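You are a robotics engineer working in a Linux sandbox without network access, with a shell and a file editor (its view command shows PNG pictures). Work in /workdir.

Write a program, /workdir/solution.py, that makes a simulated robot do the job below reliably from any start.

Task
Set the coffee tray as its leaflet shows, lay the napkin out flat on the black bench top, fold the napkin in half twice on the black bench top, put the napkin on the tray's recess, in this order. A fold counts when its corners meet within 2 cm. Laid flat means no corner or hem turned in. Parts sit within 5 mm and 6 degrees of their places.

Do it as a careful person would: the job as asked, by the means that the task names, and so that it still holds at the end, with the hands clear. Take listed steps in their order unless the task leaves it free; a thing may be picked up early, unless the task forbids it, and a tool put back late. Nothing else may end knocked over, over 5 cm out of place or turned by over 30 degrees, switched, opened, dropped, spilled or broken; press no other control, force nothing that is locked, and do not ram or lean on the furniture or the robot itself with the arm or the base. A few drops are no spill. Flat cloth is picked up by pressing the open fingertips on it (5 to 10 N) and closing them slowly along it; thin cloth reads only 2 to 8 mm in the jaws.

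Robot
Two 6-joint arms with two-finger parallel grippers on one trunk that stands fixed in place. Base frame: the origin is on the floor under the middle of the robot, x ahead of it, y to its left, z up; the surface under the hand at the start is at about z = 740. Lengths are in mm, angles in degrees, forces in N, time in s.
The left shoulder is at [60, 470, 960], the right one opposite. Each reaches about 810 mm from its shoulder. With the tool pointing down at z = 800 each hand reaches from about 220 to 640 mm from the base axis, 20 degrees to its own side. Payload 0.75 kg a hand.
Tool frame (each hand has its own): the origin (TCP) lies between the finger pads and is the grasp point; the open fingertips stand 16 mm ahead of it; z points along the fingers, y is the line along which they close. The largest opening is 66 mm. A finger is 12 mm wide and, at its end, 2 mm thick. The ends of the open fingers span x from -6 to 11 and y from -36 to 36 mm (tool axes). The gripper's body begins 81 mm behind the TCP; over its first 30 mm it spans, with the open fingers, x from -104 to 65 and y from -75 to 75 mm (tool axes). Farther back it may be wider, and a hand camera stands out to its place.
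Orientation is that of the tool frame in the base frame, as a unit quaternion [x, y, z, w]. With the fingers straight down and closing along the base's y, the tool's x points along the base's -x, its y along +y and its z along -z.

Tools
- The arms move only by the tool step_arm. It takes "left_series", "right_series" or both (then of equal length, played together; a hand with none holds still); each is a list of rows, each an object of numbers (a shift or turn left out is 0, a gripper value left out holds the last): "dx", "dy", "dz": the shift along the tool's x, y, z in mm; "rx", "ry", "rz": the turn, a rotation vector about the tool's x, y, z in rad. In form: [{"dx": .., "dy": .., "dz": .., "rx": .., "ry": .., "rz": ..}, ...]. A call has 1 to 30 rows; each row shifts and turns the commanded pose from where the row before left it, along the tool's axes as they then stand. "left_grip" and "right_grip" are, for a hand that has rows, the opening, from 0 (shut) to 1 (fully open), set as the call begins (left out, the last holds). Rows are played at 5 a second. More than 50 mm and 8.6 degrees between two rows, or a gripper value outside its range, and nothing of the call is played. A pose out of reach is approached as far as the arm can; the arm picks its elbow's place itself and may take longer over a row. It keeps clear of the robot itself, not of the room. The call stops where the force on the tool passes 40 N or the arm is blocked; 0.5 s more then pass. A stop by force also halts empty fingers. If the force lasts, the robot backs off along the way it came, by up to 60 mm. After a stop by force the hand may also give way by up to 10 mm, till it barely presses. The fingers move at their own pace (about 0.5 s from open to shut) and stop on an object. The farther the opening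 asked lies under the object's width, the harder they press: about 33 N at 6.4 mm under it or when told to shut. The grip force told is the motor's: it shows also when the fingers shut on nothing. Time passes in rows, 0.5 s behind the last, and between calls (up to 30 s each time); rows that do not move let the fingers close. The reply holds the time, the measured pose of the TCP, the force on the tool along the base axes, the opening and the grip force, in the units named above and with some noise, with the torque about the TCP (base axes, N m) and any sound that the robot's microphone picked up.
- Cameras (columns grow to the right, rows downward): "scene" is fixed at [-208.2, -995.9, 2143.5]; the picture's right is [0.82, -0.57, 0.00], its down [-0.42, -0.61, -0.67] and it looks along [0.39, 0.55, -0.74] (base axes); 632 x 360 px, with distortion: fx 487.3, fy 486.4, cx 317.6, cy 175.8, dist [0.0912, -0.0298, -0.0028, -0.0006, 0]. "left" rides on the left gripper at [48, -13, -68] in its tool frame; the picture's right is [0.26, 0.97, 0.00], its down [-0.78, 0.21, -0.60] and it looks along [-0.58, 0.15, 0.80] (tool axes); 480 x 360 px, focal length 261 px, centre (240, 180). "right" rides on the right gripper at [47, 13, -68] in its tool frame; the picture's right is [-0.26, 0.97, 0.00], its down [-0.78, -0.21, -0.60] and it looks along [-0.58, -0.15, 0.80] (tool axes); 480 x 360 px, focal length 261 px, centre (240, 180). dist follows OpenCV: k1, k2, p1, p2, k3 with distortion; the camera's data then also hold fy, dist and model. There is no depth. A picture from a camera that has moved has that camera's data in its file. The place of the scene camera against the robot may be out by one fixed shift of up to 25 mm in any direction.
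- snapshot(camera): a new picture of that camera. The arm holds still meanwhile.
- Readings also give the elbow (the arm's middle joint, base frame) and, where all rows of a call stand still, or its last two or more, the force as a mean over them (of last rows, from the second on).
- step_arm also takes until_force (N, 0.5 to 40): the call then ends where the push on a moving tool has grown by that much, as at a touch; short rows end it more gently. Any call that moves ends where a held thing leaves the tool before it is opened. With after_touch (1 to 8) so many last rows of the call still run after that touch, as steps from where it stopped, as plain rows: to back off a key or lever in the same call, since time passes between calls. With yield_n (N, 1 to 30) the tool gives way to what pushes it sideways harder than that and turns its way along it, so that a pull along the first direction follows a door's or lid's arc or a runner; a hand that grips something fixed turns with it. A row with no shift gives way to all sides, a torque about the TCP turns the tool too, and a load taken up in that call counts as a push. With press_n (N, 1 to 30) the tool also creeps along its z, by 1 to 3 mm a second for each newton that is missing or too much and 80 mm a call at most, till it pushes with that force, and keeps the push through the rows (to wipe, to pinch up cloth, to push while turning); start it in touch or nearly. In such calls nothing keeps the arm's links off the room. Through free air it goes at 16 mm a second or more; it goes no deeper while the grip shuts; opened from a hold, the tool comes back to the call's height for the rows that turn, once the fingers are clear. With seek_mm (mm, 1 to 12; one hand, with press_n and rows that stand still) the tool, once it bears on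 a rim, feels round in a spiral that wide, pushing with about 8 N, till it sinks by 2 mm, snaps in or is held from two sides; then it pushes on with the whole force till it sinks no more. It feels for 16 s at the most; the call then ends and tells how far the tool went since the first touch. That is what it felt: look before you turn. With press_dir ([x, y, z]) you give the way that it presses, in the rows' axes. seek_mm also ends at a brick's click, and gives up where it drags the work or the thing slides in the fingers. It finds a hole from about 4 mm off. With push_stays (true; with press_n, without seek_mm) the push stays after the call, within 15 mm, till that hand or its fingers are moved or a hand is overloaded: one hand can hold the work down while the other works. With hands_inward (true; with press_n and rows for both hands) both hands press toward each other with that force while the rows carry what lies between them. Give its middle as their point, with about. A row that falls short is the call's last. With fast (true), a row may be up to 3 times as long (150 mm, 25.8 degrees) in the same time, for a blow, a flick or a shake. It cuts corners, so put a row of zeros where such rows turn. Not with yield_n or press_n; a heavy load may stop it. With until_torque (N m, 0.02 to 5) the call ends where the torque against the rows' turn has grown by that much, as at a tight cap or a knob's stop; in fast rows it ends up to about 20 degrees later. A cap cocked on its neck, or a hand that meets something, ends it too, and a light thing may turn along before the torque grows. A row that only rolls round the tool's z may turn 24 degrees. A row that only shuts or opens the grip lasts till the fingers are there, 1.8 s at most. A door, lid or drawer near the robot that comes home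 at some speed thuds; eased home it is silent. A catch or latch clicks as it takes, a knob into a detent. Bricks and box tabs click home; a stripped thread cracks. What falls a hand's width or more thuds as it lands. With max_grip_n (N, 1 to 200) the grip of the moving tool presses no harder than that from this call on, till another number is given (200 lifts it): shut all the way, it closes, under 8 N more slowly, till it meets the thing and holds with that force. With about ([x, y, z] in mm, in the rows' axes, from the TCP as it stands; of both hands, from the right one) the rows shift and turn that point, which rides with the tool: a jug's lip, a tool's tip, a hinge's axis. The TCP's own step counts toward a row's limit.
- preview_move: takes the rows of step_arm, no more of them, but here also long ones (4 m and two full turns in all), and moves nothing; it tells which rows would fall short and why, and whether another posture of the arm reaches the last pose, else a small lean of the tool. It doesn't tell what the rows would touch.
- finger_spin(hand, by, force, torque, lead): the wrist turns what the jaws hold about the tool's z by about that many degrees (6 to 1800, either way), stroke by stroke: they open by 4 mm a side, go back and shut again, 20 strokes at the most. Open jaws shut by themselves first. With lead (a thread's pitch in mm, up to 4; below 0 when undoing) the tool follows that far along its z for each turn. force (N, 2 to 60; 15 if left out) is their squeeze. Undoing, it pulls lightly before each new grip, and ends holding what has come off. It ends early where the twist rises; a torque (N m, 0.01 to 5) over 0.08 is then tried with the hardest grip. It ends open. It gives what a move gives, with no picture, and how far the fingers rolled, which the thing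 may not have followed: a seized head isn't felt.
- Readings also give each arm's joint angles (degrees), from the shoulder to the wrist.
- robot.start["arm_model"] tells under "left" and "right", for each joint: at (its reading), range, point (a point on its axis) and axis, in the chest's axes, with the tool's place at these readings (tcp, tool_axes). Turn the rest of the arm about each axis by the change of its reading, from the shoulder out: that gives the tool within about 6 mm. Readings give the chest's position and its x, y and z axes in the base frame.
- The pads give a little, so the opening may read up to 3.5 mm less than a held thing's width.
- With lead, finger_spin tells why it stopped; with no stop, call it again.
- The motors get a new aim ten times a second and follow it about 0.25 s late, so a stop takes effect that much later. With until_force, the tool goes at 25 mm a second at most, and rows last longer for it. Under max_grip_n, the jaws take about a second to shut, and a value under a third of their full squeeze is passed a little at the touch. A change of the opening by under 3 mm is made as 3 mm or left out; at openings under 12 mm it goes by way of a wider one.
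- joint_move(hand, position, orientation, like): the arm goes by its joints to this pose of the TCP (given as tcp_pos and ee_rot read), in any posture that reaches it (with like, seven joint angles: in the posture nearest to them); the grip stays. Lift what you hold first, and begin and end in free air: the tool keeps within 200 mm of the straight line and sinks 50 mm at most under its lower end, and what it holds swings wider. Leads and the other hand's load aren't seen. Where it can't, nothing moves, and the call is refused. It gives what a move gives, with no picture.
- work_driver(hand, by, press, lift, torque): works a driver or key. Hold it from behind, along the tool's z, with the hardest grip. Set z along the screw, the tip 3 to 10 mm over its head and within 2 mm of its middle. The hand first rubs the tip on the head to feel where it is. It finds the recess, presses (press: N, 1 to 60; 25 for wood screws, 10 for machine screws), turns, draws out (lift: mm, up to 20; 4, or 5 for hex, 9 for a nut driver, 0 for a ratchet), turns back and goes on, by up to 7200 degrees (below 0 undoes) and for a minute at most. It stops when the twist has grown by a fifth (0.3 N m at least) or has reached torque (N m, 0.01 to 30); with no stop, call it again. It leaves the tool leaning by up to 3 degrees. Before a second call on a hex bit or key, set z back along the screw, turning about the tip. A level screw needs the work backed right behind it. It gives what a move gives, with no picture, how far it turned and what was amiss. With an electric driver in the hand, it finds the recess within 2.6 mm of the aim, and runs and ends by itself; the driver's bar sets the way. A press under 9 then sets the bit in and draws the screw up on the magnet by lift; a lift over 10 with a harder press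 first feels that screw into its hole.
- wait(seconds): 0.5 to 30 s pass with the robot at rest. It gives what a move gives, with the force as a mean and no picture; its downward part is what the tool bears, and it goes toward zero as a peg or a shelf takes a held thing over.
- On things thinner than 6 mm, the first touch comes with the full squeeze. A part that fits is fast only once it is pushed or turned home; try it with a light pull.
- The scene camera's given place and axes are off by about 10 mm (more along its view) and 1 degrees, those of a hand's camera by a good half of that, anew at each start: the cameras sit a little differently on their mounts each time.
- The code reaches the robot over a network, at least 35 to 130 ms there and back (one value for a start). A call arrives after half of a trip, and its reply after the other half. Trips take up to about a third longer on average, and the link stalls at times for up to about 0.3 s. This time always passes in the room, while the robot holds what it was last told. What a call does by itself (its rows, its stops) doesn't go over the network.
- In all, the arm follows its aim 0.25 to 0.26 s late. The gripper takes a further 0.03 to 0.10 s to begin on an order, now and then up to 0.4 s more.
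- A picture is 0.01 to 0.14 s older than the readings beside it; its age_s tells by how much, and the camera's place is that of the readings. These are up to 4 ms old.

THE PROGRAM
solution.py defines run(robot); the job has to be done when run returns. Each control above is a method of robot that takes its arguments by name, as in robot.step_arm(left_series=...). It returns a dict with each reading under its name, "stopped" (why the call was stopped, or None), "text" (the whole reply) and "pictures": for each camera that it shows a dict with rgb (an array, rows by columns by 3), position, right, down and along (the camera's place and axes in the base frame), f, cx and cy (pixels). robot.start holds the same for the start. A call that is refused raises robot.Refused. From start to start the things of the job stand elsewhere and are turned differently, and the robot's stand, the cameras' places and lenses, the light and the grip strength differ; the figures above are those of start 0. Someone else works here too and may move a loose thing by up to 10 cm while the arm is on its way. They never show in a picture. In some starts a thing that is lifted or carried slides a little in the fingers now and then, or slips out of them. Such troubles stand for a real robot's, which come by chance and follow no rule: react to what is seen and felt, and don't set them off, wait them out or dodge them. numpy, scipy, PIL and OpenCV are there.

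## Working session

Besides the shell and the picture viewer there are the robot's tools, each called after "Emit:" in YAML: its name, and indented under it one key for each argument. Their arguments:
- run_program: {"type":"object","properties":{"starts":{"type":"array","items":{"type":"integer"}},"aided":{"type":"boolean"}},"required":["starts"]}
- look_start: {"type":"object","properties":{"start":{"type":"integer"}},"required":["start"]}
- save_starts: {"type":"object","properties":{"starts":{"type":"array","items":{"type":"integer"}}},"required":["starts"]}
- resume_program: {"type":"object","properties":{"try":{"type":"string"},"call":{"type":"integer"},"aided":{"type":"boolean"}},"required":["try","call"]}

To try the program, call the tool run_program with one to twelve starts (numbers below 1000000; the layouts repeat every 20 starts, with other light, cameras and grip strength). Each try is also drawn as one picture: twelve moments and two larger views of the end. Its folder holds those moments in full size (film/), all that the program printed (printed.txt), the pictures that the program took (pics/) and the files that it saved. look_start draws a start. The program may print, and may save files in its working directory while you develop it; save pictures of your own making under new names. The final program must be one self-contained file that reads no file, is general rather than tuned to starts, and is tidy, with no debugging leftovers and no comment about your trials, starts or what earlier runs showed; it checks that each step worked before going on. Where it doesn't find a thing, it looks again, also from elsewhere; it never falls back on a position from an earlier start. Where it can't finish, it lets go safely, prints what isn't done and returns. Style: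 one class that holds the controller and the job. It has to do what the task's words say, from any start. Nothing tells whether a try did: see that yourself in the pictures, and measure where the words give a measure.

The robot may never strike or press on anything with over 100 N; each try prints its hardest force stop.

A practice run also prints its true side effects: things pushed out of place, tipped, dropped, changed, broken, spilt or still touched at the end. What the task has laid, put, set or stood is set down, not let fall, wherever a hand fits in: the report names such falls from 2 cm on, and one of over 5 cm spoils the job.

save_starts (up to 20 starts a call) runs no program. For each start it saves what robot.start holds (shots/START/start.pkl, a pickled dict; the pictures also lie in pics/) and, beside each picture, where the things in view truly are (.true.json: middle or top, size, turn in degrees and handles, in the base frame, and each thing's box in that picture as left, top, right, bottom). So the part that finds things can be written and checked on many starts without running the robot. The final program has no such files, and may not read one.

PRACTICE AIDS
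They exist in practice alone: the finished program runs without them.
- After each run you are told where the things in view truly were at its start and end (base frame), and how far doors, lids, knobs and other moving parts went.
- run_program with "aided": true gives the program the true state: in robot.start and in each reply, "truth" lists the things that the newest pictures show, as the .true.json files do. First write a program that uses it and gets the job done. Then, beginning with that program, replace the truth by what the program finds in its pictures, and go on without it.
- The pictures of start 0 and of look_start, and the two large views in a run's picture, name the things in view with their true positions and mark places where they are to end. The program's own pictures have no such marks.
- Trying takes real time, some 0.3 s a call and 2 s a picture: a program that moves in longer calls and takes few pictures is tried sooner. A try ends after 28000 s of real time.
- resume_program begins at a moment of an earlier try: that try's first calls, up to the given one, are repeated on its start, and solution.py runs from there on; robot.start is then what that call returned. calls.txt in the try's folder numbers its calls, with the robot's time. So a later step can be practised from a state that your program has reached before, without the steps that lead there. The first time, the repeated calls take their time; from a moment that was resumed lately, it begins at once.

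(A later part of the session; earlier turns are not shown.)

View /tmp/m.png

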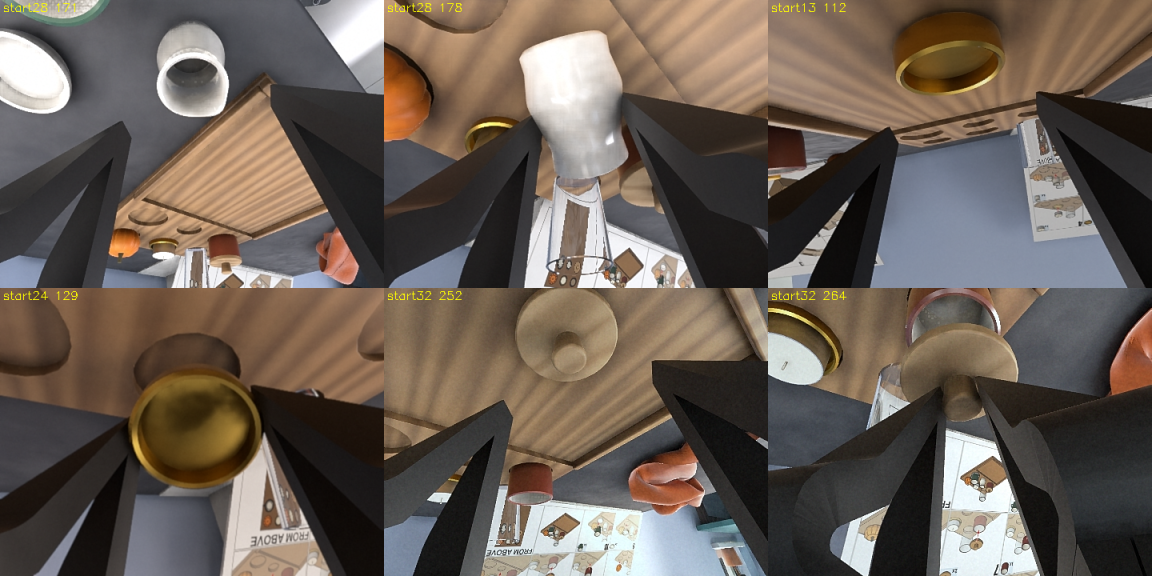

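```bash
cd /workdir; wc -l src/*.py dev/*.py exp/*.py
```

```text
    78 src/00_head.py
    85 src/05_helpers.py
   234 src/10_arm.py
   112 src/20_camera.py
   236 src/30_tray.py
    63 src/40_room.py
   187 src/42_parts_see.py
   278 src/45_parts_move.py
    74 src/50_napkin.py
    86 src/60_cloth.py
   123 src/65_spread.py
    40 src/80_dev.py
    31 dev/build.py
    12 dev/cal1.py
    48 dev/cal2.py
    16 dev/calt.py
    17 dev/corn.py
     6 dev/ed.py
    15 dev/ev.py
    16 dev/fing1.py
    32 dev/fing2.py
    25 dev/fric.py
    19 dev/fric2.py
  1596 dev/job.py
    17 dev/jt.py
    34 dev/lay.py
   103 dev/lib.py
    13 dev/mont.py
     9 dev/partlib.py
     9 dev/partt.py
    14 dev/plan20.py
     8 dev/plot.py
    29 dev/replay.py
    29 dev/stiff.py
    33 dev/survt.py
    29 dev/tray1.py
    87 dev/tray2.py
    23 exp/cloth1.py
    17 exp/cloth2.py
    14 exp/cloth3.py
    14 exp/cloth4.py
    11 exp/cloth5.py
    17 exp/cloth6.py
     8 exp/cloth7.py
    29 exp/common.py
    19 exp/d1.py
    11 exp/flat0.py
    21 exp/hang.py
    21 exp/p1.py
    28 exp/p2.py
    12 exp/p3.py
     7 exp/p4.py
    14 exp/s1.py
     7 exp/s2.py
    13 exp/shape.py
  4129 total
```

```bash
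cd /workdir; cat src/00_head.py src/05_helpers.py src/10_arm.py
```

```text
"""Sets the coffee tray, then spreads the napkin, folds it twice and lays it in the tray's recess.

Lengths are in mm and angles in degrees.  Poses are (position, rotation matrix) in the base frame.
The tray doubles as a calibration target: every picture of it refines a model of each arm's errors.
"""
import itertools
from types import SimpleNamespace as Record

import cv2
import numpy as np
from scipy import ndimage
from scipy.spatial.transform import Rotation

UP = np.array([0.0, 0.0, 1.0])
SIDE = {"left": -1, "right": 1}

# Arm: link lengths, joint limits kept a little inside the true ones, and the joints' softness.
UPPER_ARM, ELBOW_OFFSET, FOREARM, HAND = 300.0, 60.0, 300.0, 200.0
JOINT_LOW = np.array([-100.0, -60.0, 27.0, -150.0, 12.0, -168.0])
JOINT_HIGH = np.array([100.0, 70.5, 160.0, 150.0, 120.0, 168.0])
COMPLIANCE = np.array([1.0, 0.19, 0.21, 3.0, 1.2, 3.0])  # degrees per N m
STAND_X = 256.0  # how near a low gripper's body may come to the robot's stand
FREE_FORCE = 2.0  # the upward force that friction makes a hand read on its way down

# Gripper, in the tool frame; a finger's y counts outward from half the opening.
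OPENING = 66.0
GRIP = 20.0  # squeeze on the parts, N
TIP = np.array([2.5, 0.0, 16.5])
FINGER_SECTIONS = ((17.0, -2.0, 8.0, 0.0, 2.5), (-36.0, -24.0, 27.0, 4.0, 26.0), (-70.0, -22.0, 22.0, 4.0, 27.0))
BODY_BOXES = (((-23, -76, -99), (21, 76, -75)), ((15, -26, -96), (68, 26, -66)), ((-118, -23, -138), (-20, 23, -95)),
              ((-40, -32, -230), (32, 32, -95)))

# Spread of the arm errors: joint offsets, base shift, base lean, camera shift, camera turn.
ERROR_SPREAD = np.array([0.7, 0.7, 1.0, 2.5, 2.0, 2.0, 5, 5, 3, 0.35, 0.35, 5, 5, 5, 0.8, 0.8, 0.8])
ERRORS = {"left": np.arange(17), "right": np.arange(17, 34)}
TRAY_POSE = np.arange(34, 37)

# Tray, in its own frame: u points from the recess to the seats, v to the left.
BENCH_Z, RECESS_Z, PLATE_Z, RIM_Z = 740.0, 748.0, 755.0, 758.0
TRAY_HALF = np.array([172.0, 115.0])
PLATE_U, RECESS_U = 26.0, -69.0
SEATS = {"glass": (132.5, 72.8, 21.1), "dish": (132.5, 0.0, 25.6), "pumpkin": (132.5, -72.8, 23.1),
         "pot": (61.7, 72.8, 25.4), "jug": (61.7, 0.0, 19.6), "saucer": (61.7, -72.8, 27.4)}

# The parts in the leaflet's order.
#   rim: height, then the radii of the edges seen there; bulge: half height of a rounded body
#   hue: log(R/G), log(G/B) and log brightness against the bench; patch: the radii between which that colour shows
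#   grip: width, fingertips' height and pad depth of the hold; lug: reach and radius of a handle or spout
#   on: the part that carries it; foot: the height of its foot when set; yaw and period: its turn when set
PARTS = {name: Record(**{"bulge": 0.0, "lug": None, "on": None, "foot": RECESS_Z, "yaw": None, "period": 360.0, **spec})
         for name, spec in dict(
    glass=dict(radius=23.0, height=72.0, rim=(72.0, 21.3, 23.1), hue=(0.0, 0.0, 0.1), patch=(0, 20), grip=(45, 51, 9)),
    dish=dict(radius=24.5, height=12.0, rim=(11.5, 22.0, 24.8), hue=(0.23, 0.8, 0.4), patch=(0, 22), grip=(49, 5.5, 3)),
    candle=dict(radius=19.0, height=22.0, rim=(22.0, 19.1), hue=(0.02, 0.08, 1.1), patch=(0, 18), grip=(38, 11, 5),
                on="dish", foot=752.0),
    pumpkin=dict(radius=25.5, height=46.0, rim=(19.0, 25.0), hue=(0.55, 0.85, 0.45), patch=(6, 22), grip=(49, 13, 6),
                 bulge=21.0, yaw=0.0, period=36.0),
    pot=dict(radius=25.0, height=38.0, rim=(38.0, 22.0, 24.8), hue=(0.42, 0.1, 0.2), patch=(22.5, 25), grip=(49, 19, 9)),
    lid=dict(radius=26.0, height=26.0, rim=(12.0, 26.0), hue=(0.15, 0.24, 0.65), patch=(0, 24), grip=(17, 16, 4),
             on="pot", foot=779.0),
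    jug=dict(radius=20.5, height=52.0, rim=(52.0, 15.0, 18.3), hue=(0.02, 0.08, 1.0), patch=(15, 18), grip=(41, 15, 9),
             lug=(18.0, 6.0), yaw=90.0),
    saucer=dict(radius=29.0, height=16.0, rim=(16.0, 29.1), hue=(0.02, 0.08, 1.0), patch=(0, 28), grip=(57, 9, 4)),
    cup=dict(radius=26.5, height=50.0, rim=(50.0, 23.8, 26.7), hue=(-0.22, 0.14, 0.2), patch=(24, 26.5), grip=(53, 31, 9),
             lug=(35.0, 9.0), yaw=-90.0, on="saucer", foot=753.0),
).items()}

HEADINGS, TILTS = np.arange(-180.0, 180.0, 6.0), np.arange(-42.0, 52.0, 3.0)  # the holds that are tried

# The bench in the frame of the tray as first seen: where parts may stand and where the napkin has room (each as near
# right and far left corner), the wall, the two leaning leaflets (foot, end, side) and the next table's things.
PARTS_AREA = np.array([[-215.0, -312.0], [350.0, 115.0]])
BENCH_FREE = np.array([[-205.0, 117.0], [222.0, 500.0]])
WALL_U = 378.0
LEAFLETS = ((218.0, 90.0, 1), (170.0, -308.0, -1))
CLUTTER_V, CLUTTER_Z = -335.0, 772.0

NAPKIN = 290.0  # side

def turn(axis, degrees):
    """Rotation matrix about the x, y or z axis."""
    c, s = np.cos(np.radians(degrees)), np.sin(np.radians(degrees))
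    if axis == "x":
        return np.array([[1, 0, 0], [0, c, -s], [0, s, c]])
    if axis == "y":
        return np.array([[c, 0, s], [0, 1, 0], [-s, 0, c]])
    return np.array([[c, -s, 0], [s, c, 0], [0, 0, 1]])


def spin(vector):
    """Rotation matrix of a rotation vector in degrees."""
    return cv2.Rodrigues(np.radians(np.asarray(vector, float)))[0]


def spin_vector(matrix):
    return np.degrees(Rotation.from_matrix(matrix).as_rotvec())


def tool_axes(heading, tilt=0.0):
    """Tool orientation whose camera looks toward `heading`; a positive tilt leans the fingers that way."""
    return turn("z", heading) @ turn("y", 180.0 - tilt)


def wrap(degrees, period=360.0):
    return (degrees + period / 2) % period - period / 2


def bearing(vector):
    return np.degrees(np.arctan2(vector[1], vector[0]))


def direction(degrees):
    """Level unit vector (or vectors) at the given bearing."""
    a = np.radians(degrees)
    return np.stack([np.cos(a), np.sin(a), np.zeros_like(a)], -1)


def length(vectors):
    return np.linalg.norm(vectors, axis=-1)


def unit(vectors):
    return vectors / np.maximum(length(vectors), 1e-9)[..., None]


def at_height(point, z):
    return np.array([point[0], point[1], z], float)


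def box_corners(low, high):
    return np.array(np.meshgrid(*zip(low, high), indexing="ij"), float).reshape(3, -1).T


def sample(image, pixels, outside=0.0):
    """Bilinear samples of an image at an array of (column, row) positions."""
    flat = np.clip(pixels, -1e4, 1e4).reshape(-1, pixels.shape[-2], 2).astype(np.float32)
    values = cv2.remap(image, flat, None, cv2.INTER_LINEAR, borderValue=(outside,) * 4)
    return values.reshape(pixels.shape[:-1] + image.shape[2:])


class CoffeeTrayJob:
    """Controller of the two arms, and the job that it does."""

    class Trouble(Exception):
        """A step that cannot be finished."""

    def __init__(self, robot):
        self.robot = robot
        self.reading, self.gap, self.command, self.mount = {}, {}, {}, {}
        self.note(robot.start)
        for hand in SIDE:
            position, axes = self.command[hand] = self.reading[hand]
            eye, eye_axes = self.given_pose(robot.start["pictures"][hand])
            self.mount[hand] = axes.T @ (eye - position), axes.T @ eye_axes
        self.estimate = np.zeros(37)
        self.sightings = []
        self.trace = [] #DEV
        self.covariance = np.eye(34) #DEV
        self.parts, self.heading, self.skins = {}, {}, {}
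        self.done = []
        self.friction = {hand: np.zeros((2, 6)) for hand in SIDE}
        self.adrift = set()

    # ---------------------------------------------------------------- kinematics

    @staticmethod
    def shoulder(hand):
        return np.array([60.0, -470.0 * SIDE[hand], 960.0])

    def forward(self, hand, q):
        """Tool pose of the ideal arm."""
        side = SIDE[hand]
        axes = turn("z", side * q[0]) @ turn("y", q[1])
        position = self.shoulder(hand) + axes @ [ELBOW_OFFSET, 0.0, UPPER_ARM]
        axes = axes @ turn("y", q[2])
        position = position + FOREARM * axes[:, 2]
        axes = axes @ turn("z", side * q[3]) @ turn("y", q[4]) @ turn("z", side * q[5])
        return position + HAND * axes[:, 2], axes

    def inverse(self, hand, position, axes):
        """Joint angles of the ideal arm, elbow up; a pose out of reach gives the stretched arm."""
        side, upper = SIDE[hand], np.hypot(ELBOW_OFFSET, UPPER_ARM)
        wrist = position - HAND * axes[:, 2] - self.shoulder(hand)
        bend = np.arccos(np.clip((wrist @ wrist - upper ** 2 - FOREARM ** 2) / (2 * upper * FOREARM), -1, 1))
        crook = np.arctan2(ELBOW_OFFSET, UPPER_ARM)
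        lean = np.arctan2(np.hypot(*wrist[:2]), wrist[2])
        lean -= np.arctan2(FOREARM * np.sin(bend), upper + FOREARM * np.cos(bend))
        swing = np.arctan2(wrist[1], wrist[0])
        m = (turn("z", np.degrees(swing)) @ turn("y", np.degrees(lean + bend))).T @ axes
        return np.degrees([side * swing, lean - crook, bend + crook, side * np.arctan2(m[1, 2], m[0, 2]),
                           np.arccos(np.clip(m[2, 2], -1, 1)), side * np.arctan2(m[2, 1], -m[2, 0])])

    def true_pose(self, hand, q, errors=None):
        """Where the tool really is when the joints read q."""
        errors = self.estimate[ERRORS[hand]] if errors is None else errors
        position, axes = self.forward(hand, q + errors[:6])
        lean, base = spin([errors[9], errors[10], 0.0]), self.shoulder(hand)
        return base + errors[6:9] + lean @ (position - base), lean @ axes

    def joints_for(self, hand, position, axes):
        """The joint readings at which the tool really has this pose."""
        errors = self.estimate[ERRORS[hand]]
        lean, base = spin([errors[9], errors[10], 0.0]), self.shoulder(hand)
        return self.inverse(hand, base + lean.T @ (position - base - errors[6:9]), lean.T @ axes) - errors[:6]

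    def reaches(self, hand, position, axes, margin=0.0):
        """Whether the joints allow this pose, with the gripper clear of the robot's stand."""
        q = self.joints_for(hand, position, axes)
        x, _, z = self.forward(hand, q)[0] - 100 * axes[:, 2]
        clear = z > 1000 or x > STAND_X - 0.45 * max(z - 857, 0)
        return bool(clear and np.all(q > JOINT_LOW + margin) and np.all(q < JOINT_HIGH - margin))

    def joints(self, hand):
        return self.inverse(hand, *self.reading[hand])

    def pose(self, hand):
        return self.true_pose(hand, self.joints(hand))

    def camera_on_tool(self, hand, errors=None):
        errors = self.estimate[ERRORS[hand]] if errors is None else errors
        return self.mount[hand][0] + errors[11:14], spin(errors[14:17]) @ self.mount[hand][1]

    # ---------------------------------------------------------------- motion

    def note(self, reply):
        for hand in SIDE:
            axes = Rotation.from_quat(reply[hand + "_ee_rot"]).as_matrix()
            self.reading[hand] = np.array(reply[hand + "_tcp_pos"], float), axes
            self.gap[hand] = reply[hand + "_finger_gap"]
        self.reply = reply

    def dead_band(self, hand, q):
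        """Middle and half width of the range in which a joint's command may lie off its angle at rest."""
        upper, fore, tool = np.sin(np.radians([q[1] + 11.3, q[1] + q[2], q[1] + q[2] + q[4]]))
        weight = 6.2 * upper + 3.6 * fore + 0.65 * tool + 0.12  # rough torque at the shoulder, N m
        low, high = self.friction[hand]
        half = np.array([0.1, 0.45 + 0.05 * weight, 0.3, 0.15, 0.2, 0.2])
        return (np.array([0.0, -0.1 - 0.15 * weight, -0.25, 0.0, 0.0, 0.0]) + (high + low) / 2,
                np.maximum(half + (high - low) / 2, 0.4 * half))

    def play(self, aims, gap=None, step=48.0, **options):
        """Sends each hand in `aims` through its commanded joint angles; tells whether no stop came."""
        rows, poses = {hand: [] for hand in aims}, {hand: [self.command[hand]] for hand in aims}
        for postures in zip(*aims.values()):
            moves = []
            for hand, q in zip(aims, postures):
                (position, axes), (goal, goal_axes) = poses[hand][-1], self.forward(hand, q)
                moves.append((goal - position, spin_vector(axes.T @ goal_axes)))
            count = int(max(max(1, np.ceil(length(a) / step), np.ceil(length(b) / 8.4)) for a, b in moves))
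            for hand, (shift, rotation) in zip(aims, moves):
                for _ in range(count):
                    position, axes = poses[hand][-1]
                    values = np.r_[axes.T @ shift, np.radians(rotation)] / count
                    rows[hand].append(dict(zip(("dx", "dy", "dz", "rx", "ry", "rz"), values.tolist())))
                    poses[hand].append((position + shift / count, axes @ spin(rotation / count)))
        if gap is not None:
            options.update({hand + "_grip": float(np.clip(gap / OPENING, 0, 1)) for hand in aims})
        for first in range(0, max(map(len, rows.values())), 30):
            series = {hand + "_series": rows[hand][first:first + 30] for hand in aims}
            self.note(self.robot.step_arm(**series, **options))
            if self.reply["stopped"] or any("out of reach" in key for key in self.reply):
                self.command.update({hand: self.reading[hand] for hand in aims})
                self.adrift.update(aims)
                self.log("STOPPED", self.reply["stopped"], [v for k, v in self.reply.items() if "out of reach" in k]) #DEV
                return False
            self.command.update({hand: poses[hand][:first + 31][-1] for hand in aims})
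        return True

    def give(self, hand, q, force):
        """Angles by which the soft joints must be led for the fingertips to exert this force."""
        poses = [self.forward(hand, q + 0.01 * e) for e in np.vstack([np.zeros(6), np.eye(6)])]
        tips = np.array([position + axes @ TIP for position, axes in poses])
        return COMPLIANCE * ((tips[1:] - tips[0]) @ force) / np.radians(0.01) / 1000

    def follow(self, paths, rest=0, **options):
        """Moves each hand through the joint angles of its path, leading each joint by its friction.

        `rest` more rows let the arm come to a stand, and the friction is learnt from where it does.
        """
        aims, ways = {hand: [] for hand in paths}, {}
        for hand, path in paths.items():
            if hand in self.adrift and self.tip(hand)[2] > RIM_Z + 60:
                self.synchronise(hand)
            first = before = self.joints(hand)
            middle, half = self.dead_band(hand, before)
            drag = np.clip((self.inverse(hand, *self.command[hand]) - before - middle) / half, -1, 1)
            for q in path + path[-1:] * rest:
                middle, half = self.dead_band(hand, q)
                drag = np.clip(drag + (q - before) / 0.12, -1, 1)
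                aims[hand].append(q + middle + half * drag)
                before = q
            ways[hand] = np.where((before - first) * drag > 1.0, np.trunc(drag), 0)
        if not self.play(aims, **options):
            return False
        for hand, way in ways.items():
            if rest and hand not in self.adrift and self.tip(hand)[2] > BENCH_Z + 10:
                short = np.clip(paths[hand][-1] - self.joints(hand), -0.6, 0.6)
                self.friction[hand] += 0.3 * short * np.array([way < 0, way > 0])
        return True

    def bear_down(self, hand, force, floor, tries=5):
        """Leads the fingertips down until they press with this force; `floor` is where they should touch."""
        felt = self.reply[hand + "_ft_force"][2] - FREE_FORCE
        for _ in range(tries):
            q, (position, axes) = self.joints(hand), self.pose(hand)
            air = np.clip(self.tip(hand)[2] - floor, 0, 8) if felt < 2.5 else 0.0
            lead = self.joints_for(hand, position - air * UP, axes) - q + self.give(hand, q, (felt - force) * UP)
            aim = self.inverse(hand, *self.command[hand]) + lead
            if not self.play({hand: [aim, aim, aim]}):
                return False
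            felt = self.reply.get(hand + "_mean force", self.reply[hand + "_ft_force"])[2] - FREE_FORCE
            if felt > force - 1.5:
                return True
        return False

    def straight(self, hand, start, goal, step):
        """Joint angles along the straight line between two tool poses."""
        rotation = spin_vector(start[1].T @ goal[1])
        count = int(max(1, np.ceil(length(goal[0] - start[0]) / step), np.ceil(length(rotation) / 7.0)))
        return [self.joints_for(hand, start[0] + (goal[0] - start[0]) * t, start[1] @ spin(rotation * t))
                for t in np.arange(1, count + 1) / count]

    def sweep(self, hand, start, goal, step=38.0):
        """Joint angles evenly spaced between two postures."""
        ways = [self.forward(hand, start + (goal - start) * t) for t in np.linspace(0, 1, 5)]
        travel = sum(length(b[0] - a[0]) for a, b in zip(ways, ways[1:]))
        turning = sum(length(spin_vector(a[1].T @ b[1])) for a, b in zip(ways, ways[1:]))
        count = int(max(1, np.ceil(travel / step), np.ceil(turning / 7.2)))
        return [start + (goal - start) * t for t in np.arange(1, count + 1) / count]

    def line_to(self, hand, position, axes=None, step=25.0, **options):
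        start = self.pose(hand)
        goal = np.asarray(position, float), start[1] if axes is None else axes
        return self.follow({hand: self.straight(hand, start, goal, step)}, **options)

    def swing_to(self, hand, position, axes, **options):
        """Takes an empty hand to a pose by its joints, arching over what stands in the way."""
        start, goal = self.joints(hand), self.joints_for(hand, np.asarray(position, float), axes)
        path = self.sweep(hand, start, goal)
        share = np.arange(1, len(path) + 1) / len(path)
        least = min(25.0, *(self.clearance(*self.true_pose(hand, q), OPENING) - 2 for q in (start, goal)))
        for arch in range(0, 31, 5):
            raised = list(path - np.outer(np.sqrt(4 * share * (1 - share)), [0, arch, 0, 0, 0, 0]))
            if all(self.clearance(*self.true_pose(hand, q), OPENING) > least for q in raised):
                break
        if arch: self.log("arch", hand, arch, round(least)) #DEV
        return self.follow({hand: raised}, **options)

    def set_gap(self, hand, gap, **options):
        return self.play({hand: [self.inverse(hand, *self.command[hand])]}, gap=gap, **options)

    def synchronise(self, hand):
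        """Makes the commanded pose known, by commanding it outright where the arm stands."""
        q = self.joints(hand)
        position, axes = self.forward(hand, q + self.dead_band(hand, q)[0])
        try:
            self.note(self.robot.joint_move(hand=hand, position=position.tolist(), like=np.insert(q, 2, 0).tolist(),
                                            orientation=Rotation.from_matrix(axes).as_quat().tolist()))
            self.command[hand] = self.reading[hand] if self.reply["stopped"] else (position, axes)
            self.adrift.discard(hand)
        except self.robot.Refused:
            pass

    def settle(self, hand, position, axes, point=np.zeros(3), within=(0.8, 1.5, 1.0), tries=6):
        """Works a point of the tool onto its place against the joints' friction.

        `within` holds the level distance, the height and the angle that may remain.
        """
        scale = np.repeat(within, (2, 1, 3))

        def miss(q):
            now, now_axes = self.true_pose(hand, q)
            return np.r_[now + now_axes @ point - position - axes @ point, spin_vector(now_axes @ axes.T)] / scale

        for attempt in range(tries + 1):
            q = self.joints(hand)
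            left = miss(q)
            self.trace.append(left * scale) #DEV
            if max(length(left[:2]), abs(left[2]), length(left[3:])) < 1:
                return True
            slopes = np.array([miss(q + 0.01 * e) - left for e in np.eye(6)]).T / 0.01
            step = -np.linalg.solve(slopes.T @ slopes + np.diag([1, 8, 3, 1, 1, 1]), slopes.T @ left)
            aim = self.inverse(hand, *self.command[hand])
            middle, half = self.dead_band(hand, q)
            slack = np.maximum(half - np.sign(step) * (aim - q - middle), 0) * (np.abs(step) > 0.25 * half)
            if attempt == tries or not self.play({hand: [aim + step + 0.7 * np.sign(step) * slack] * 4}):
                return False

    def park(self, hand):
        position = np.array([270.0, -440.0 * SIDE[hand], 1020.0])
        if length(self.pose(hand)[0] - position) > 40:
            self.swing_to(hand, position, tool_axes(0))

    def use(self, hand):
        """Gives one hand the whole bench."""
        self.park(next(other for other in SIDE if other != hand))
```

```bash
cd /workdir; cat src/20_camera.py src/30_tray.py
```

```text
    # ---------------------------------------------------------------- pictures

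    @staticmethod
    def given_pose(picture):
        axes = np.stack([picture["right"], picture["down"], picture["along"]], 1)
        return np.array(picture["position"], float), Rotation.from_matrix(axes).as_matrix()

    def make_view(self, camera, picture):
        eye, axes = self.given_pose(picture)
        rgb = cv2.GaussianBlur(np.asarray(picture["rgb"], np.float32), (0, 0), 0.7)
        view = Record(camera=camera, rgb=rgb, eye=eye, axes=axes, dist=picture.get("dist"),
                      focal=np.array([picture["f"], picture.get("fy", picture["f"])]),
                      centre=np.array([picture["cx"], picture["cy"]]) - 0.5,
                      free=np.ones(rgb.shape[:2], np.float32))
        if camera in SIDE:
            tool = axes @ self.mount[camera][1].T
            view.q, view.gap = self.inverse(camera, eye - tool @ self.mount[camera][0], tool), self.gap[camera]
            self.place_view(view)
        return view

    def snap(self, camera):
        return self.make_view(camera, self.robot.snapshot(camera=camera)["pictures"][camera])

    def camera_pose(self, hand, q, errors):
        position, axes = self.true_pose(hand, q, errors)
        eye, eye_axes = self.camera_on_tool(hand, errors)
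        return position + axes @ eye, axes @ eye_axes

    def place_view(self, view):
        """Brings a hand camera's pose, and the mask of what its fingers leave free, up to the calibration."""
        view.tool = self.true_pose(view.camera, view.q)
        view.eye, view.axes = self.camera_pose(view.camera, view.q, self.estimate[ERRORS[view.camera]])
        view.free = np.ones(view.rgb.shape[:2], np.float32)
        for piece in self.finger_pieces(view.gap):
            self.blank(view, view.free, view.tool[0] + piece @ view.tool[1].T)

    @staticmethod
    def project(view, points, pose=None):
        """Pixels of points; those behind the camera land far outside the picture."""
        eye, axes = pose or (view.eye, view.axes)
        local = (points - eye) @ axes
        xy = local[..., :2] / np.maximum(local[..., 2:], 1e-3)
        if view.dist is not None:
            k1, k2, p1, p2, k3 = view.dist
            x, y = xy[..., 0], xy[..., 1]
            r2 = np.minimum(x * x + y * y, 1.0)
            radial = 1 + r2 * (k1 + r2 * (k2 + r2 * k3))
            xy = np.stack([x * radial + 2 * p1 * x * y + p2 * (r2 + 2 * x * x),
                           y * radial + 2 * p2 * x * y + p1 * (r2 + 2 * y * y)], -1)
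        return xy * view.focal + view.centre

    def blank(self, view, mask, points, grow=3):
        """Clears the convex outline of these points in a mask."""
        points = points[(points - view.eye) @ view.axes[:, 2] > 4]
        if len(points) > 2:
            hull = cv2.convexHull(np.clip(self.project(view, points), -5000, 5000).round().astype(np.int32))
            cv2.fillConvexPoly(mask, hull, 0)
            if grow:
                cv2.polylines(mask, [hull], True, 0, 2 * grow)

    def from_above(self, view, image, grid, outside=0.0):
        """An image resampled at a grid of points in the room."""
        return sample(image, self.project(view, grid), outside)

    @staticmethod
    def level_grid(low, high, z, pitch):
        """Points of a level rectangle; the first index runs along x, the second along y."""
        x, y = np.meshgrid(np.arange(low[0], high[0], pitch), np.arange(low[1], high[1], pitch), indexing="ij")
        return np.stack([x, y, np.full(x.shape, z)], -1)

    def across(self, view, points, tangents, outward, pose):
        """Pixels of points on an edge, and the edge's outward normals in the picture."""
        pixels = self.project(view, points, pose)
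        along = unit(self.project(view, points + 0.1 * tangents, pose) - pixels)
        normals = along[:, ::-1] * [-1, 1]
        side = np.sum((self.project(view, points + 0.1 * outward, pose) - pixels) * normals, 1)
        return pixels, normals * np.where(side < 0, -1, 1)[:, None]

    @staticmethod
    def profiles(image, free, pixels, normals, reach):
        """Slopes of an image per pixel along lines across an edge, the offsets, and where they are seen."""
        offsets = np.arange(-np.ceil(reach) - 1, np.ceil(reach) + 1.1, 0.5)
        lines = pixels[:, None] + offsets[:, None] * normals[:, None]
        return np.gradient(sample(image, lines), 0.5, axis=1), offsets, sample(free, lines) > 0.99

    @staticmethod
    def peaks(response, offsets, seen, least):
        """Offset of the strongest response on each line, and whether it is a clear one."""
        response = np.where(ndimage.minimum_filter1d(seen, 3, axis=1, mode="constant"), response, -np.inf)
        best = np.clip(response.argmax(1), 1, len(offsets) - 2)
        a, b, c = (np.maximum(response[np.arange(len(best)), best + k], -1e3) for k in (-1, 0, 1))
        found = (b > least) & (a > -1e3) & (c > -1e3) & seen[:, len(offsets) // 2]
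        return offsets[best] + 0.5 * np.clip(0.5 * (a - c) / np.minimum(a - 2 * b + c, -1e-6), -0.5, 0.5), found

    def aim(self, hand, target, distance, axes):
        """Tool position at which the hand's camera looks at a target from this distance."""
        eye, eye_axes = self.camera_on_tool(hand)
        return target - axes @ (eye + distance * eye_axes[:, 2])

    def look_down(self, hand, target, distance, heading=None):
        """Takes a picture of a place from as steeply above it as the arm allows, with a heading near the given one."""
        outward = bearing(target - self.shoulder(hand))
        aside = 0.0 if heading is None else wrap(heading - outward)
        for share, tilt in itertools.product((1.0, 0.7, 0.4, 0.0), range(-24, 45, 4)):
            axes = tool_axes(outward + share * aside, tilt)
            position = self.aim(hand, target, distance, axes)
            position[2] = max(position[2], BENCH_Z + 125)
            if self.reaches(hand, position, axes, 5) and self.clearance(position, axes, OPENING) > 25:
                self.swing_to(hand, position, axes, gap=OPENING, rest=3)
                self.heading[hand] = outward + share * aside
                return self.snap(hand)
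        return self.look_down(hand, target + 0.1 * at_height([400.0, 0.0] - target[:2], 0), distance + 15, heading)
    # ---------------------------------------------------------------- tray and calibration

    def on_tray(self, points, pose=None):
        """Base coordinates of points given in the tray's frame."""
        x, y, yaw = self.estimate[TRAY_POSE] if pose is None else pose
        return np.asarray(points, float) @ turn("z", yaw).T + [x, y, 0.0]

    def to_tray(self, points, pose=None):
        x, y, yaw = self.estimate[TRAY_POSE] if pose is None else pose
        return (np.asarray(points, float) - [x, y, 0.0]) @ turn("z", yaw)

    @property
    def bench(self):
        """The tray's pose when first seen, which is the bench's frame."""
        return self.sightings[0].tray if self.sightings else self.estimate[TRAY_POSE]

    @staticmethod
    def tray_edges(eye):
        """Points and outward normals of the tray's outline and seats, and which belong to the outline."""
        points, normals = [], []
        for axis, count in ((0, 32), (1, 48)):
            for sign in (-1, 1):
                side = np.zeros((count, 3))
                side[:, axis] = sign * TRAY_HALF[axis]
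                side[:, 1 - axis] = np.linspace(-1, 1, count) * (TRAY_HALF[1 - axis] - 4)
                side[:, 2] = np.where(side[:, 0] > PLATE_U, PLATE_Z, RIM_Z)
                if sign * eye[axis] > TRAY_HALF[axis]:
                    side[:, 2] = BENCH_Z
                points.append(side)
                normals.append(np.tile(np.eye(3)[axis] * sign, (count, 1)))
        ring = direction(np.arange(0, 360, 11.25))
        for u, v, radius in SEATS.values():
            points.append([u, v, PLATE_Z] + radius * ring)
            normals.append(ring)
        points = np.vstack(points)
        return points, np.vstack(normals), np.arange(len(points)) < 160

    @staticmethod
    def redness(rgb):
        return np.log((rgb[..., 0] + 8) / (rgb[..., 2] + 8))

    def find_tray(self, views):
        """Rough pose of the tray: an oak-coloured rectangle with the dark bench around it."""
        pitch = 5.0
        grid = self.level_grid((150, -600), (900, 600), PLATE_Z, pitch)
        oak, dark, seen = (np.zeros(grid.shape[:2], np.float32) for _ in range(3))
        for view in views:
            rgb, free = self.from_above(view, view.rgb, grid), self.from_above(view, self.tray_free(view), grid)
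            red, green = self.redness(rgb), np.log((rgb[..., 1] + 8) / (rgb[..., 2] + 8))
            oak += free * ((red > 0.18) & (red < 0.85) & (green > 0.3 * red) & (green < 0.8 * red))
            dark += free * ((red < 0.12) & (rgb.mean(2) < 120))
            seen += free
        within, without = (1.6 * oak - 0.6 * seen) / np.maximum(seen, 1), (dark - oak) / np.maximum(seen, 1)
        best = -np.inf
        for yaw in range(-30, 31, 2):
            local = np.abs(self.level_grid((-225, -225), (226, 226), 0.0, pitch) @ turn("z", yaw))[..., :2]
            outside = (local - TRAY_HALF).max(-1)
            inside, around = np.float32(outside < 0), np.float32((outside > 0) & (outside < 25))
            score = (cv2.filter2D(within, -1, inside / inside.sum(), borderType=cv2.BORDER_CONSTANT)
                     + 0.4 * cv2.filter2D(without, -1, around / around.sum(), borderType=cv2.BORDER_CONSTANT))
            if score.max() > best:
                best, pose = score.max(), np.r_[grid[np.unravel_index(score.argmax(), score.shape)][:2], yaw]
        self.tray_score = best #DEV
        return pose if best > 0.35 else None

    def tray_free(self, view):
        """Mask of the picture without the fingers and the known parts."""
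        free = view.free.copy()
        for part in self.parts.values():
            self.blank(view, free, self.part_hull(part))
        return free

    @staticmethod
    def moved(pose, change):
        """A camera's pose in the tray's frame after a turn about the tray's middle and a shift."""
        rotation = spin(change[3:])
        return rotation @ (pose[0] - PLATE_Z * UP) + PLATE_Z * UP + change[:3], rotation @ pose[1]

    def camera_over_tray(self, hand, q, errors, tray):
        eye, axes = self.camera_pose(hand, q, errors)
        back = turn("z", -tray[2])
        return back @ (eye - [tray[0], tray[1], 0.0]), back @ axes

    def sight_tray(self, view, tray, doubt):
        """The camera's pose over the tray as the edges in its picture tell it, or None if these do not fit.

        The search begins with the tray at the pose `tray` and reaches `doubt` pixels.
        """
        start = self.camera_over_tray(view.camera, view.q, self.estimate[ERRORS[view.camera]], tray)
        image = np.dstack([view.rgb[..., 2] - view.rgb[..., 0], view.rgb.mean(2)])
        free, change = self.tray_free(view), np.zeros(6)
        stiffness = np.diag(1 / (doubt * np.array([1.5, 1.5, 1.0, 0.2, 0.2, 0.4])) ** 2)
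        for reach in np.maximum(doubt * np.array([1, 1, 0.6, 0.35, 0.2, 0.1, 0, 0]), 2.5):
            pose = self.moved(start, change)
            points, outward, outline = self.tray_edges(pose[0])
            pixels, normals = self.across(view, points, np.cross(outward, UP), outward, pose)
            slope, offsets, seen = self.profiles(image, free, pixels, normals, reach)
            miss, found = self.peaks(np.where(outline[:, None], slope[..., 0], slope[..., 1]), offsets, seen, 3.0)
            found &= outline | (reach < 7)
            moved = [self.project(view, points, self.moved(start, change + 0.01 * e)) for e in np.eye(6)]
            rows = (np.sum((np.array(moved) - pixels) * normals, 2).T / 0.01)[found]
            noise = np.where(points[found, 2] == BENCH_Z, 1.5, 0.6) * max(1.0, reach / 3)
            step, information, left = self.robust_fit(rows, miss[found], noise, stiffness, -change)
            change += step
        fits, shown = np.sum(np.abs(left) < 0.9), np.sum(sample(free, pixels) > 0.99)
        view.fit = int(fits), int(shown), change.round(1) #DEV
        if fits < max(25, 0.6 * shown):
            return None
        play = np.diag(np.array([0.4, 0.4, 0.4, 0.08, 0.08, 0.08]) ** 2)
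        weight = np.linalg.cholesky(np.linalg.inv(np.linalg.inv(information - 0.99 * stiffness) + play)).T
        return Record(hand=view.camera, q=view.q, pose=self.moved(start, change), weight=weight, tray=np.array(tray))

    @staticmethod
    def robust_fit(rows, wanted, noise, stiffness, prior):
        """Solves rows @ step = wanted against outliers; gives the step, its information and what is left over."""
        step = np.zeros(len(prior))
        for _ in range(6):
            weight = 1 / (noise ** 2 + 2 * (wanted - rows @ step) ** 2)
            information = stiffness + rows.T * weight @ rows
            step = np.linalg.solve(information, stiffness @ prior + rows.T * weight @ wanted)
        return step, information, wanted - rows @ step

    def sighting_miss(self, sighting, values):
        """By how many of its own errors a sighting differs from the arm's errors and tray pose in `values`."""
        eye, axes = self.camera_over_tray(sighting.hand, sighting.q, values[:17], values[17:])
        rotation = spin_vector(axes @ sighting.pose[1].T)
        return sighting.weight @ np.r_[eye - self.moved(sighting.pose, np.r_[0, 0, 0, rotation])[0], rotation]

    def adjust(self):
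        """Fits both arms' errors to all sightings of the tray, which may have been moved now and then."""
        count = len(self.sightings)
        state = np.concatenate([self.estimate[:34]] + [sighting.tray for sighting in self.sightings])
        prior = np.diag(np.r_[1 / ERROR_SPREAD ** 2, 1 / ERROR_SPREAD ** 2, np.full(3 * count, 1e-6)])
        for stage in range(5):
            matrix, pull = prior.copy(), -prior[:, :34] @ state[:34]
            for k, sighting in enumerate(self.sightings):
                tray = 34 + 3 * k + np.arange(3)
                used = np.r_[ERRORS[sighting.hand], tray]
                miss = self.sighting_miss(sighting, state[used])
                if stage == 0 or k > count - 8:
                    sighting.rows = np.array([self.sighting_miss(sighting, state[used] + 0.01 * e) - miss
                                              for e in np.eye(20)]).T / 0.01
                trust = 1 / (1 + (stage > 1) * miss @ miss / 15)
                matrix[np.ix_(used, used)] += trust * sighting.rows.T @ sighting.rows
                pull[used] -= trust * sighting.rows.T @ miss
                sighting.miss = miss @ miss #DEV
                if k:
                    tie = np.hstack([np.eye(3), -np.eye(3)]) / (sighting.drift * np.array([[1], [1], [0.25]]))
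                    matrix[np.ix_(np.r_[tray, tray - 3], np.r_[tray, tray - 3])] += tie.T @ tie
                    pull[np.r_[tray, tray - 3]] -= tie.T @ tie @ state[np.r_[tray, tray - 3]]
            state += np.linalg.solve(matrix, pull)
        for sighting, tray in zip(self.sightings, state[34:].reshape(-1, 3)):
            sighting.tray = tray
        self.estimate = np.r_[state[:34], state[-3:]]
        self.covariance = np.linalg.inv(matrix)[:34, :34] #DEV

    def calibrate(self, view, drift=0.1, search=False):
        """Refines the arm's errors and the tray's pose from one picture; tells whether the tray was seen in it.

        `drift` is how far the tray may have been nudged since the last picture; with `search` it may be anywhere.
        """
        tray = self.find_tray([view]) if search else self.estimate[TRAY_POSE]
        sighting = None if tray is None else self.sight_tray(view, tray, 18.0 if search else 6.0)
        if sighting is None:
            return False
        sighting.drift = drift
        self.sightings.append(sighting)
        self.adjust()
        if length(self.sighting_miss(sighting, self.estimate[np.r_[ERRORS[view.camera], TRAY_POSE]])) > 8:
            sighting.drift = 100.0
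            self.adjust()
        self.place_view(view)
        for name in self.done:
            self.parts[name] = self.place_of(name)
        return True

    @staticmethod
    def finger_pieces(gap):
        """Corners of convex pieces that make up the fingers."""
        return [np.array([(x, side * (gap / 2 + y), z) for z, *spans in FINGER_SECTIONS[k:k + 2]
                          for x in spans[:2] for y in spans[2:]]) for side in (-1, 1) for k in (0, 1)]

    def survey_poses(self, hand, count=7):
        """Poses, as unlike each other as can be, from which the hand's camera sees most of the tray."""
        target = self.on_tray([30.0, 0.0, PLATE_Z])
        outward = bearing(target - self.shoulder(hand))
        view = self.make_view(hand, self.robot.start["pictures"][hand])
        marks = self.on_tray(self.tray_edges(np.zeros(3))[0])
        poses, joints = [], []
        for swing, tilt, roll, distance, back in itertools.product(
                (0, -35, 35), (0, -15, 15, 30, 45), (0, -90, 90, 160), (310, 240), (0, 70, 140)):
            axes = tool_axes(outward + swing, tilt) @ turn("z", SIDE[hand] * roll)
            position = self.aim(hand, target - back * direction(outward), distance, axes)
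            if position[2] > 890 and self.reaches(hand, position, axes, 4):
                eye, eye_axes = self.camera_on_tool(hand)
                pixels = self.project(view, marks, (position + axes @ eye, axes @ eye_axes))
                if sample(view.free, pixels).mean() > 0.45 and length(position - target) < 400:
                    poses.append((position, axes))
                    joints.append(self.joints_for(hand, position, axes) / [20, 15, 25, 50, 25, 70])
        apart = length(np.array(joints)[:, None] - joints)
        chosen = [0]
        while len(chosen) < min(count, len(poses)):
            chosen.append(int(apart[chosen].min(0).argmax()))
        order = [chosen.pop(0)]
        while chosen:
            order.append(chosen.pop(int(apart[order[-1], chosen].argmin())))
        return [poses[k] for k in order]

    def locate_tray(self):
        """Finds the tray and calibrates both arms on it."""
        views = [self.make_view(hand, self.robot.start["pictures"][hand]) for hand in SIDE]
        for hand in SIDE:
            self.synchronise(hand)
            self.park(hand)
        pose = self.find_tray(views + [self.snap("scene")])
        for hand in SIDE:
            if pose is None:
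                self.swing_to(hand, [330.0, -200.0 * SIDE[hand], 1060.0], tool_axes(35.0 * SIDE[hand]), gap=OPENING)
                views.append(self.snap(hand))
                self.park(hand)
                pose = self.find_tray(views)
        if pose is None:
            raise self.Trouble("the tray was not found")
        self.estimate[TRAY_POSE] = pose
        self.calibrate(self.look_down("right", self.on_tray([0.0, 0.0, PLATE_Z]), 400), search=True)
        self.park("right")

    def calibrate_arm(self, hand):
        good = 0
        for position, axes in self.survey_poses(hand):
            self.swing_to(hand, position, axes, gap=OPENING, rest=3)
            view = self.snap(hand)
            good += self.calibrate(view, search=True)
            self.log("calibrate", hand, view.q.round(), getattr(view, "fit", None), self.estimate[TRAY_POSE], [round(s.miss) for s in self.sightings]) #DEV
        if good < 4:
            raise self.Trouble("the %s arm could not be calibrated on the tray" % hand)
```

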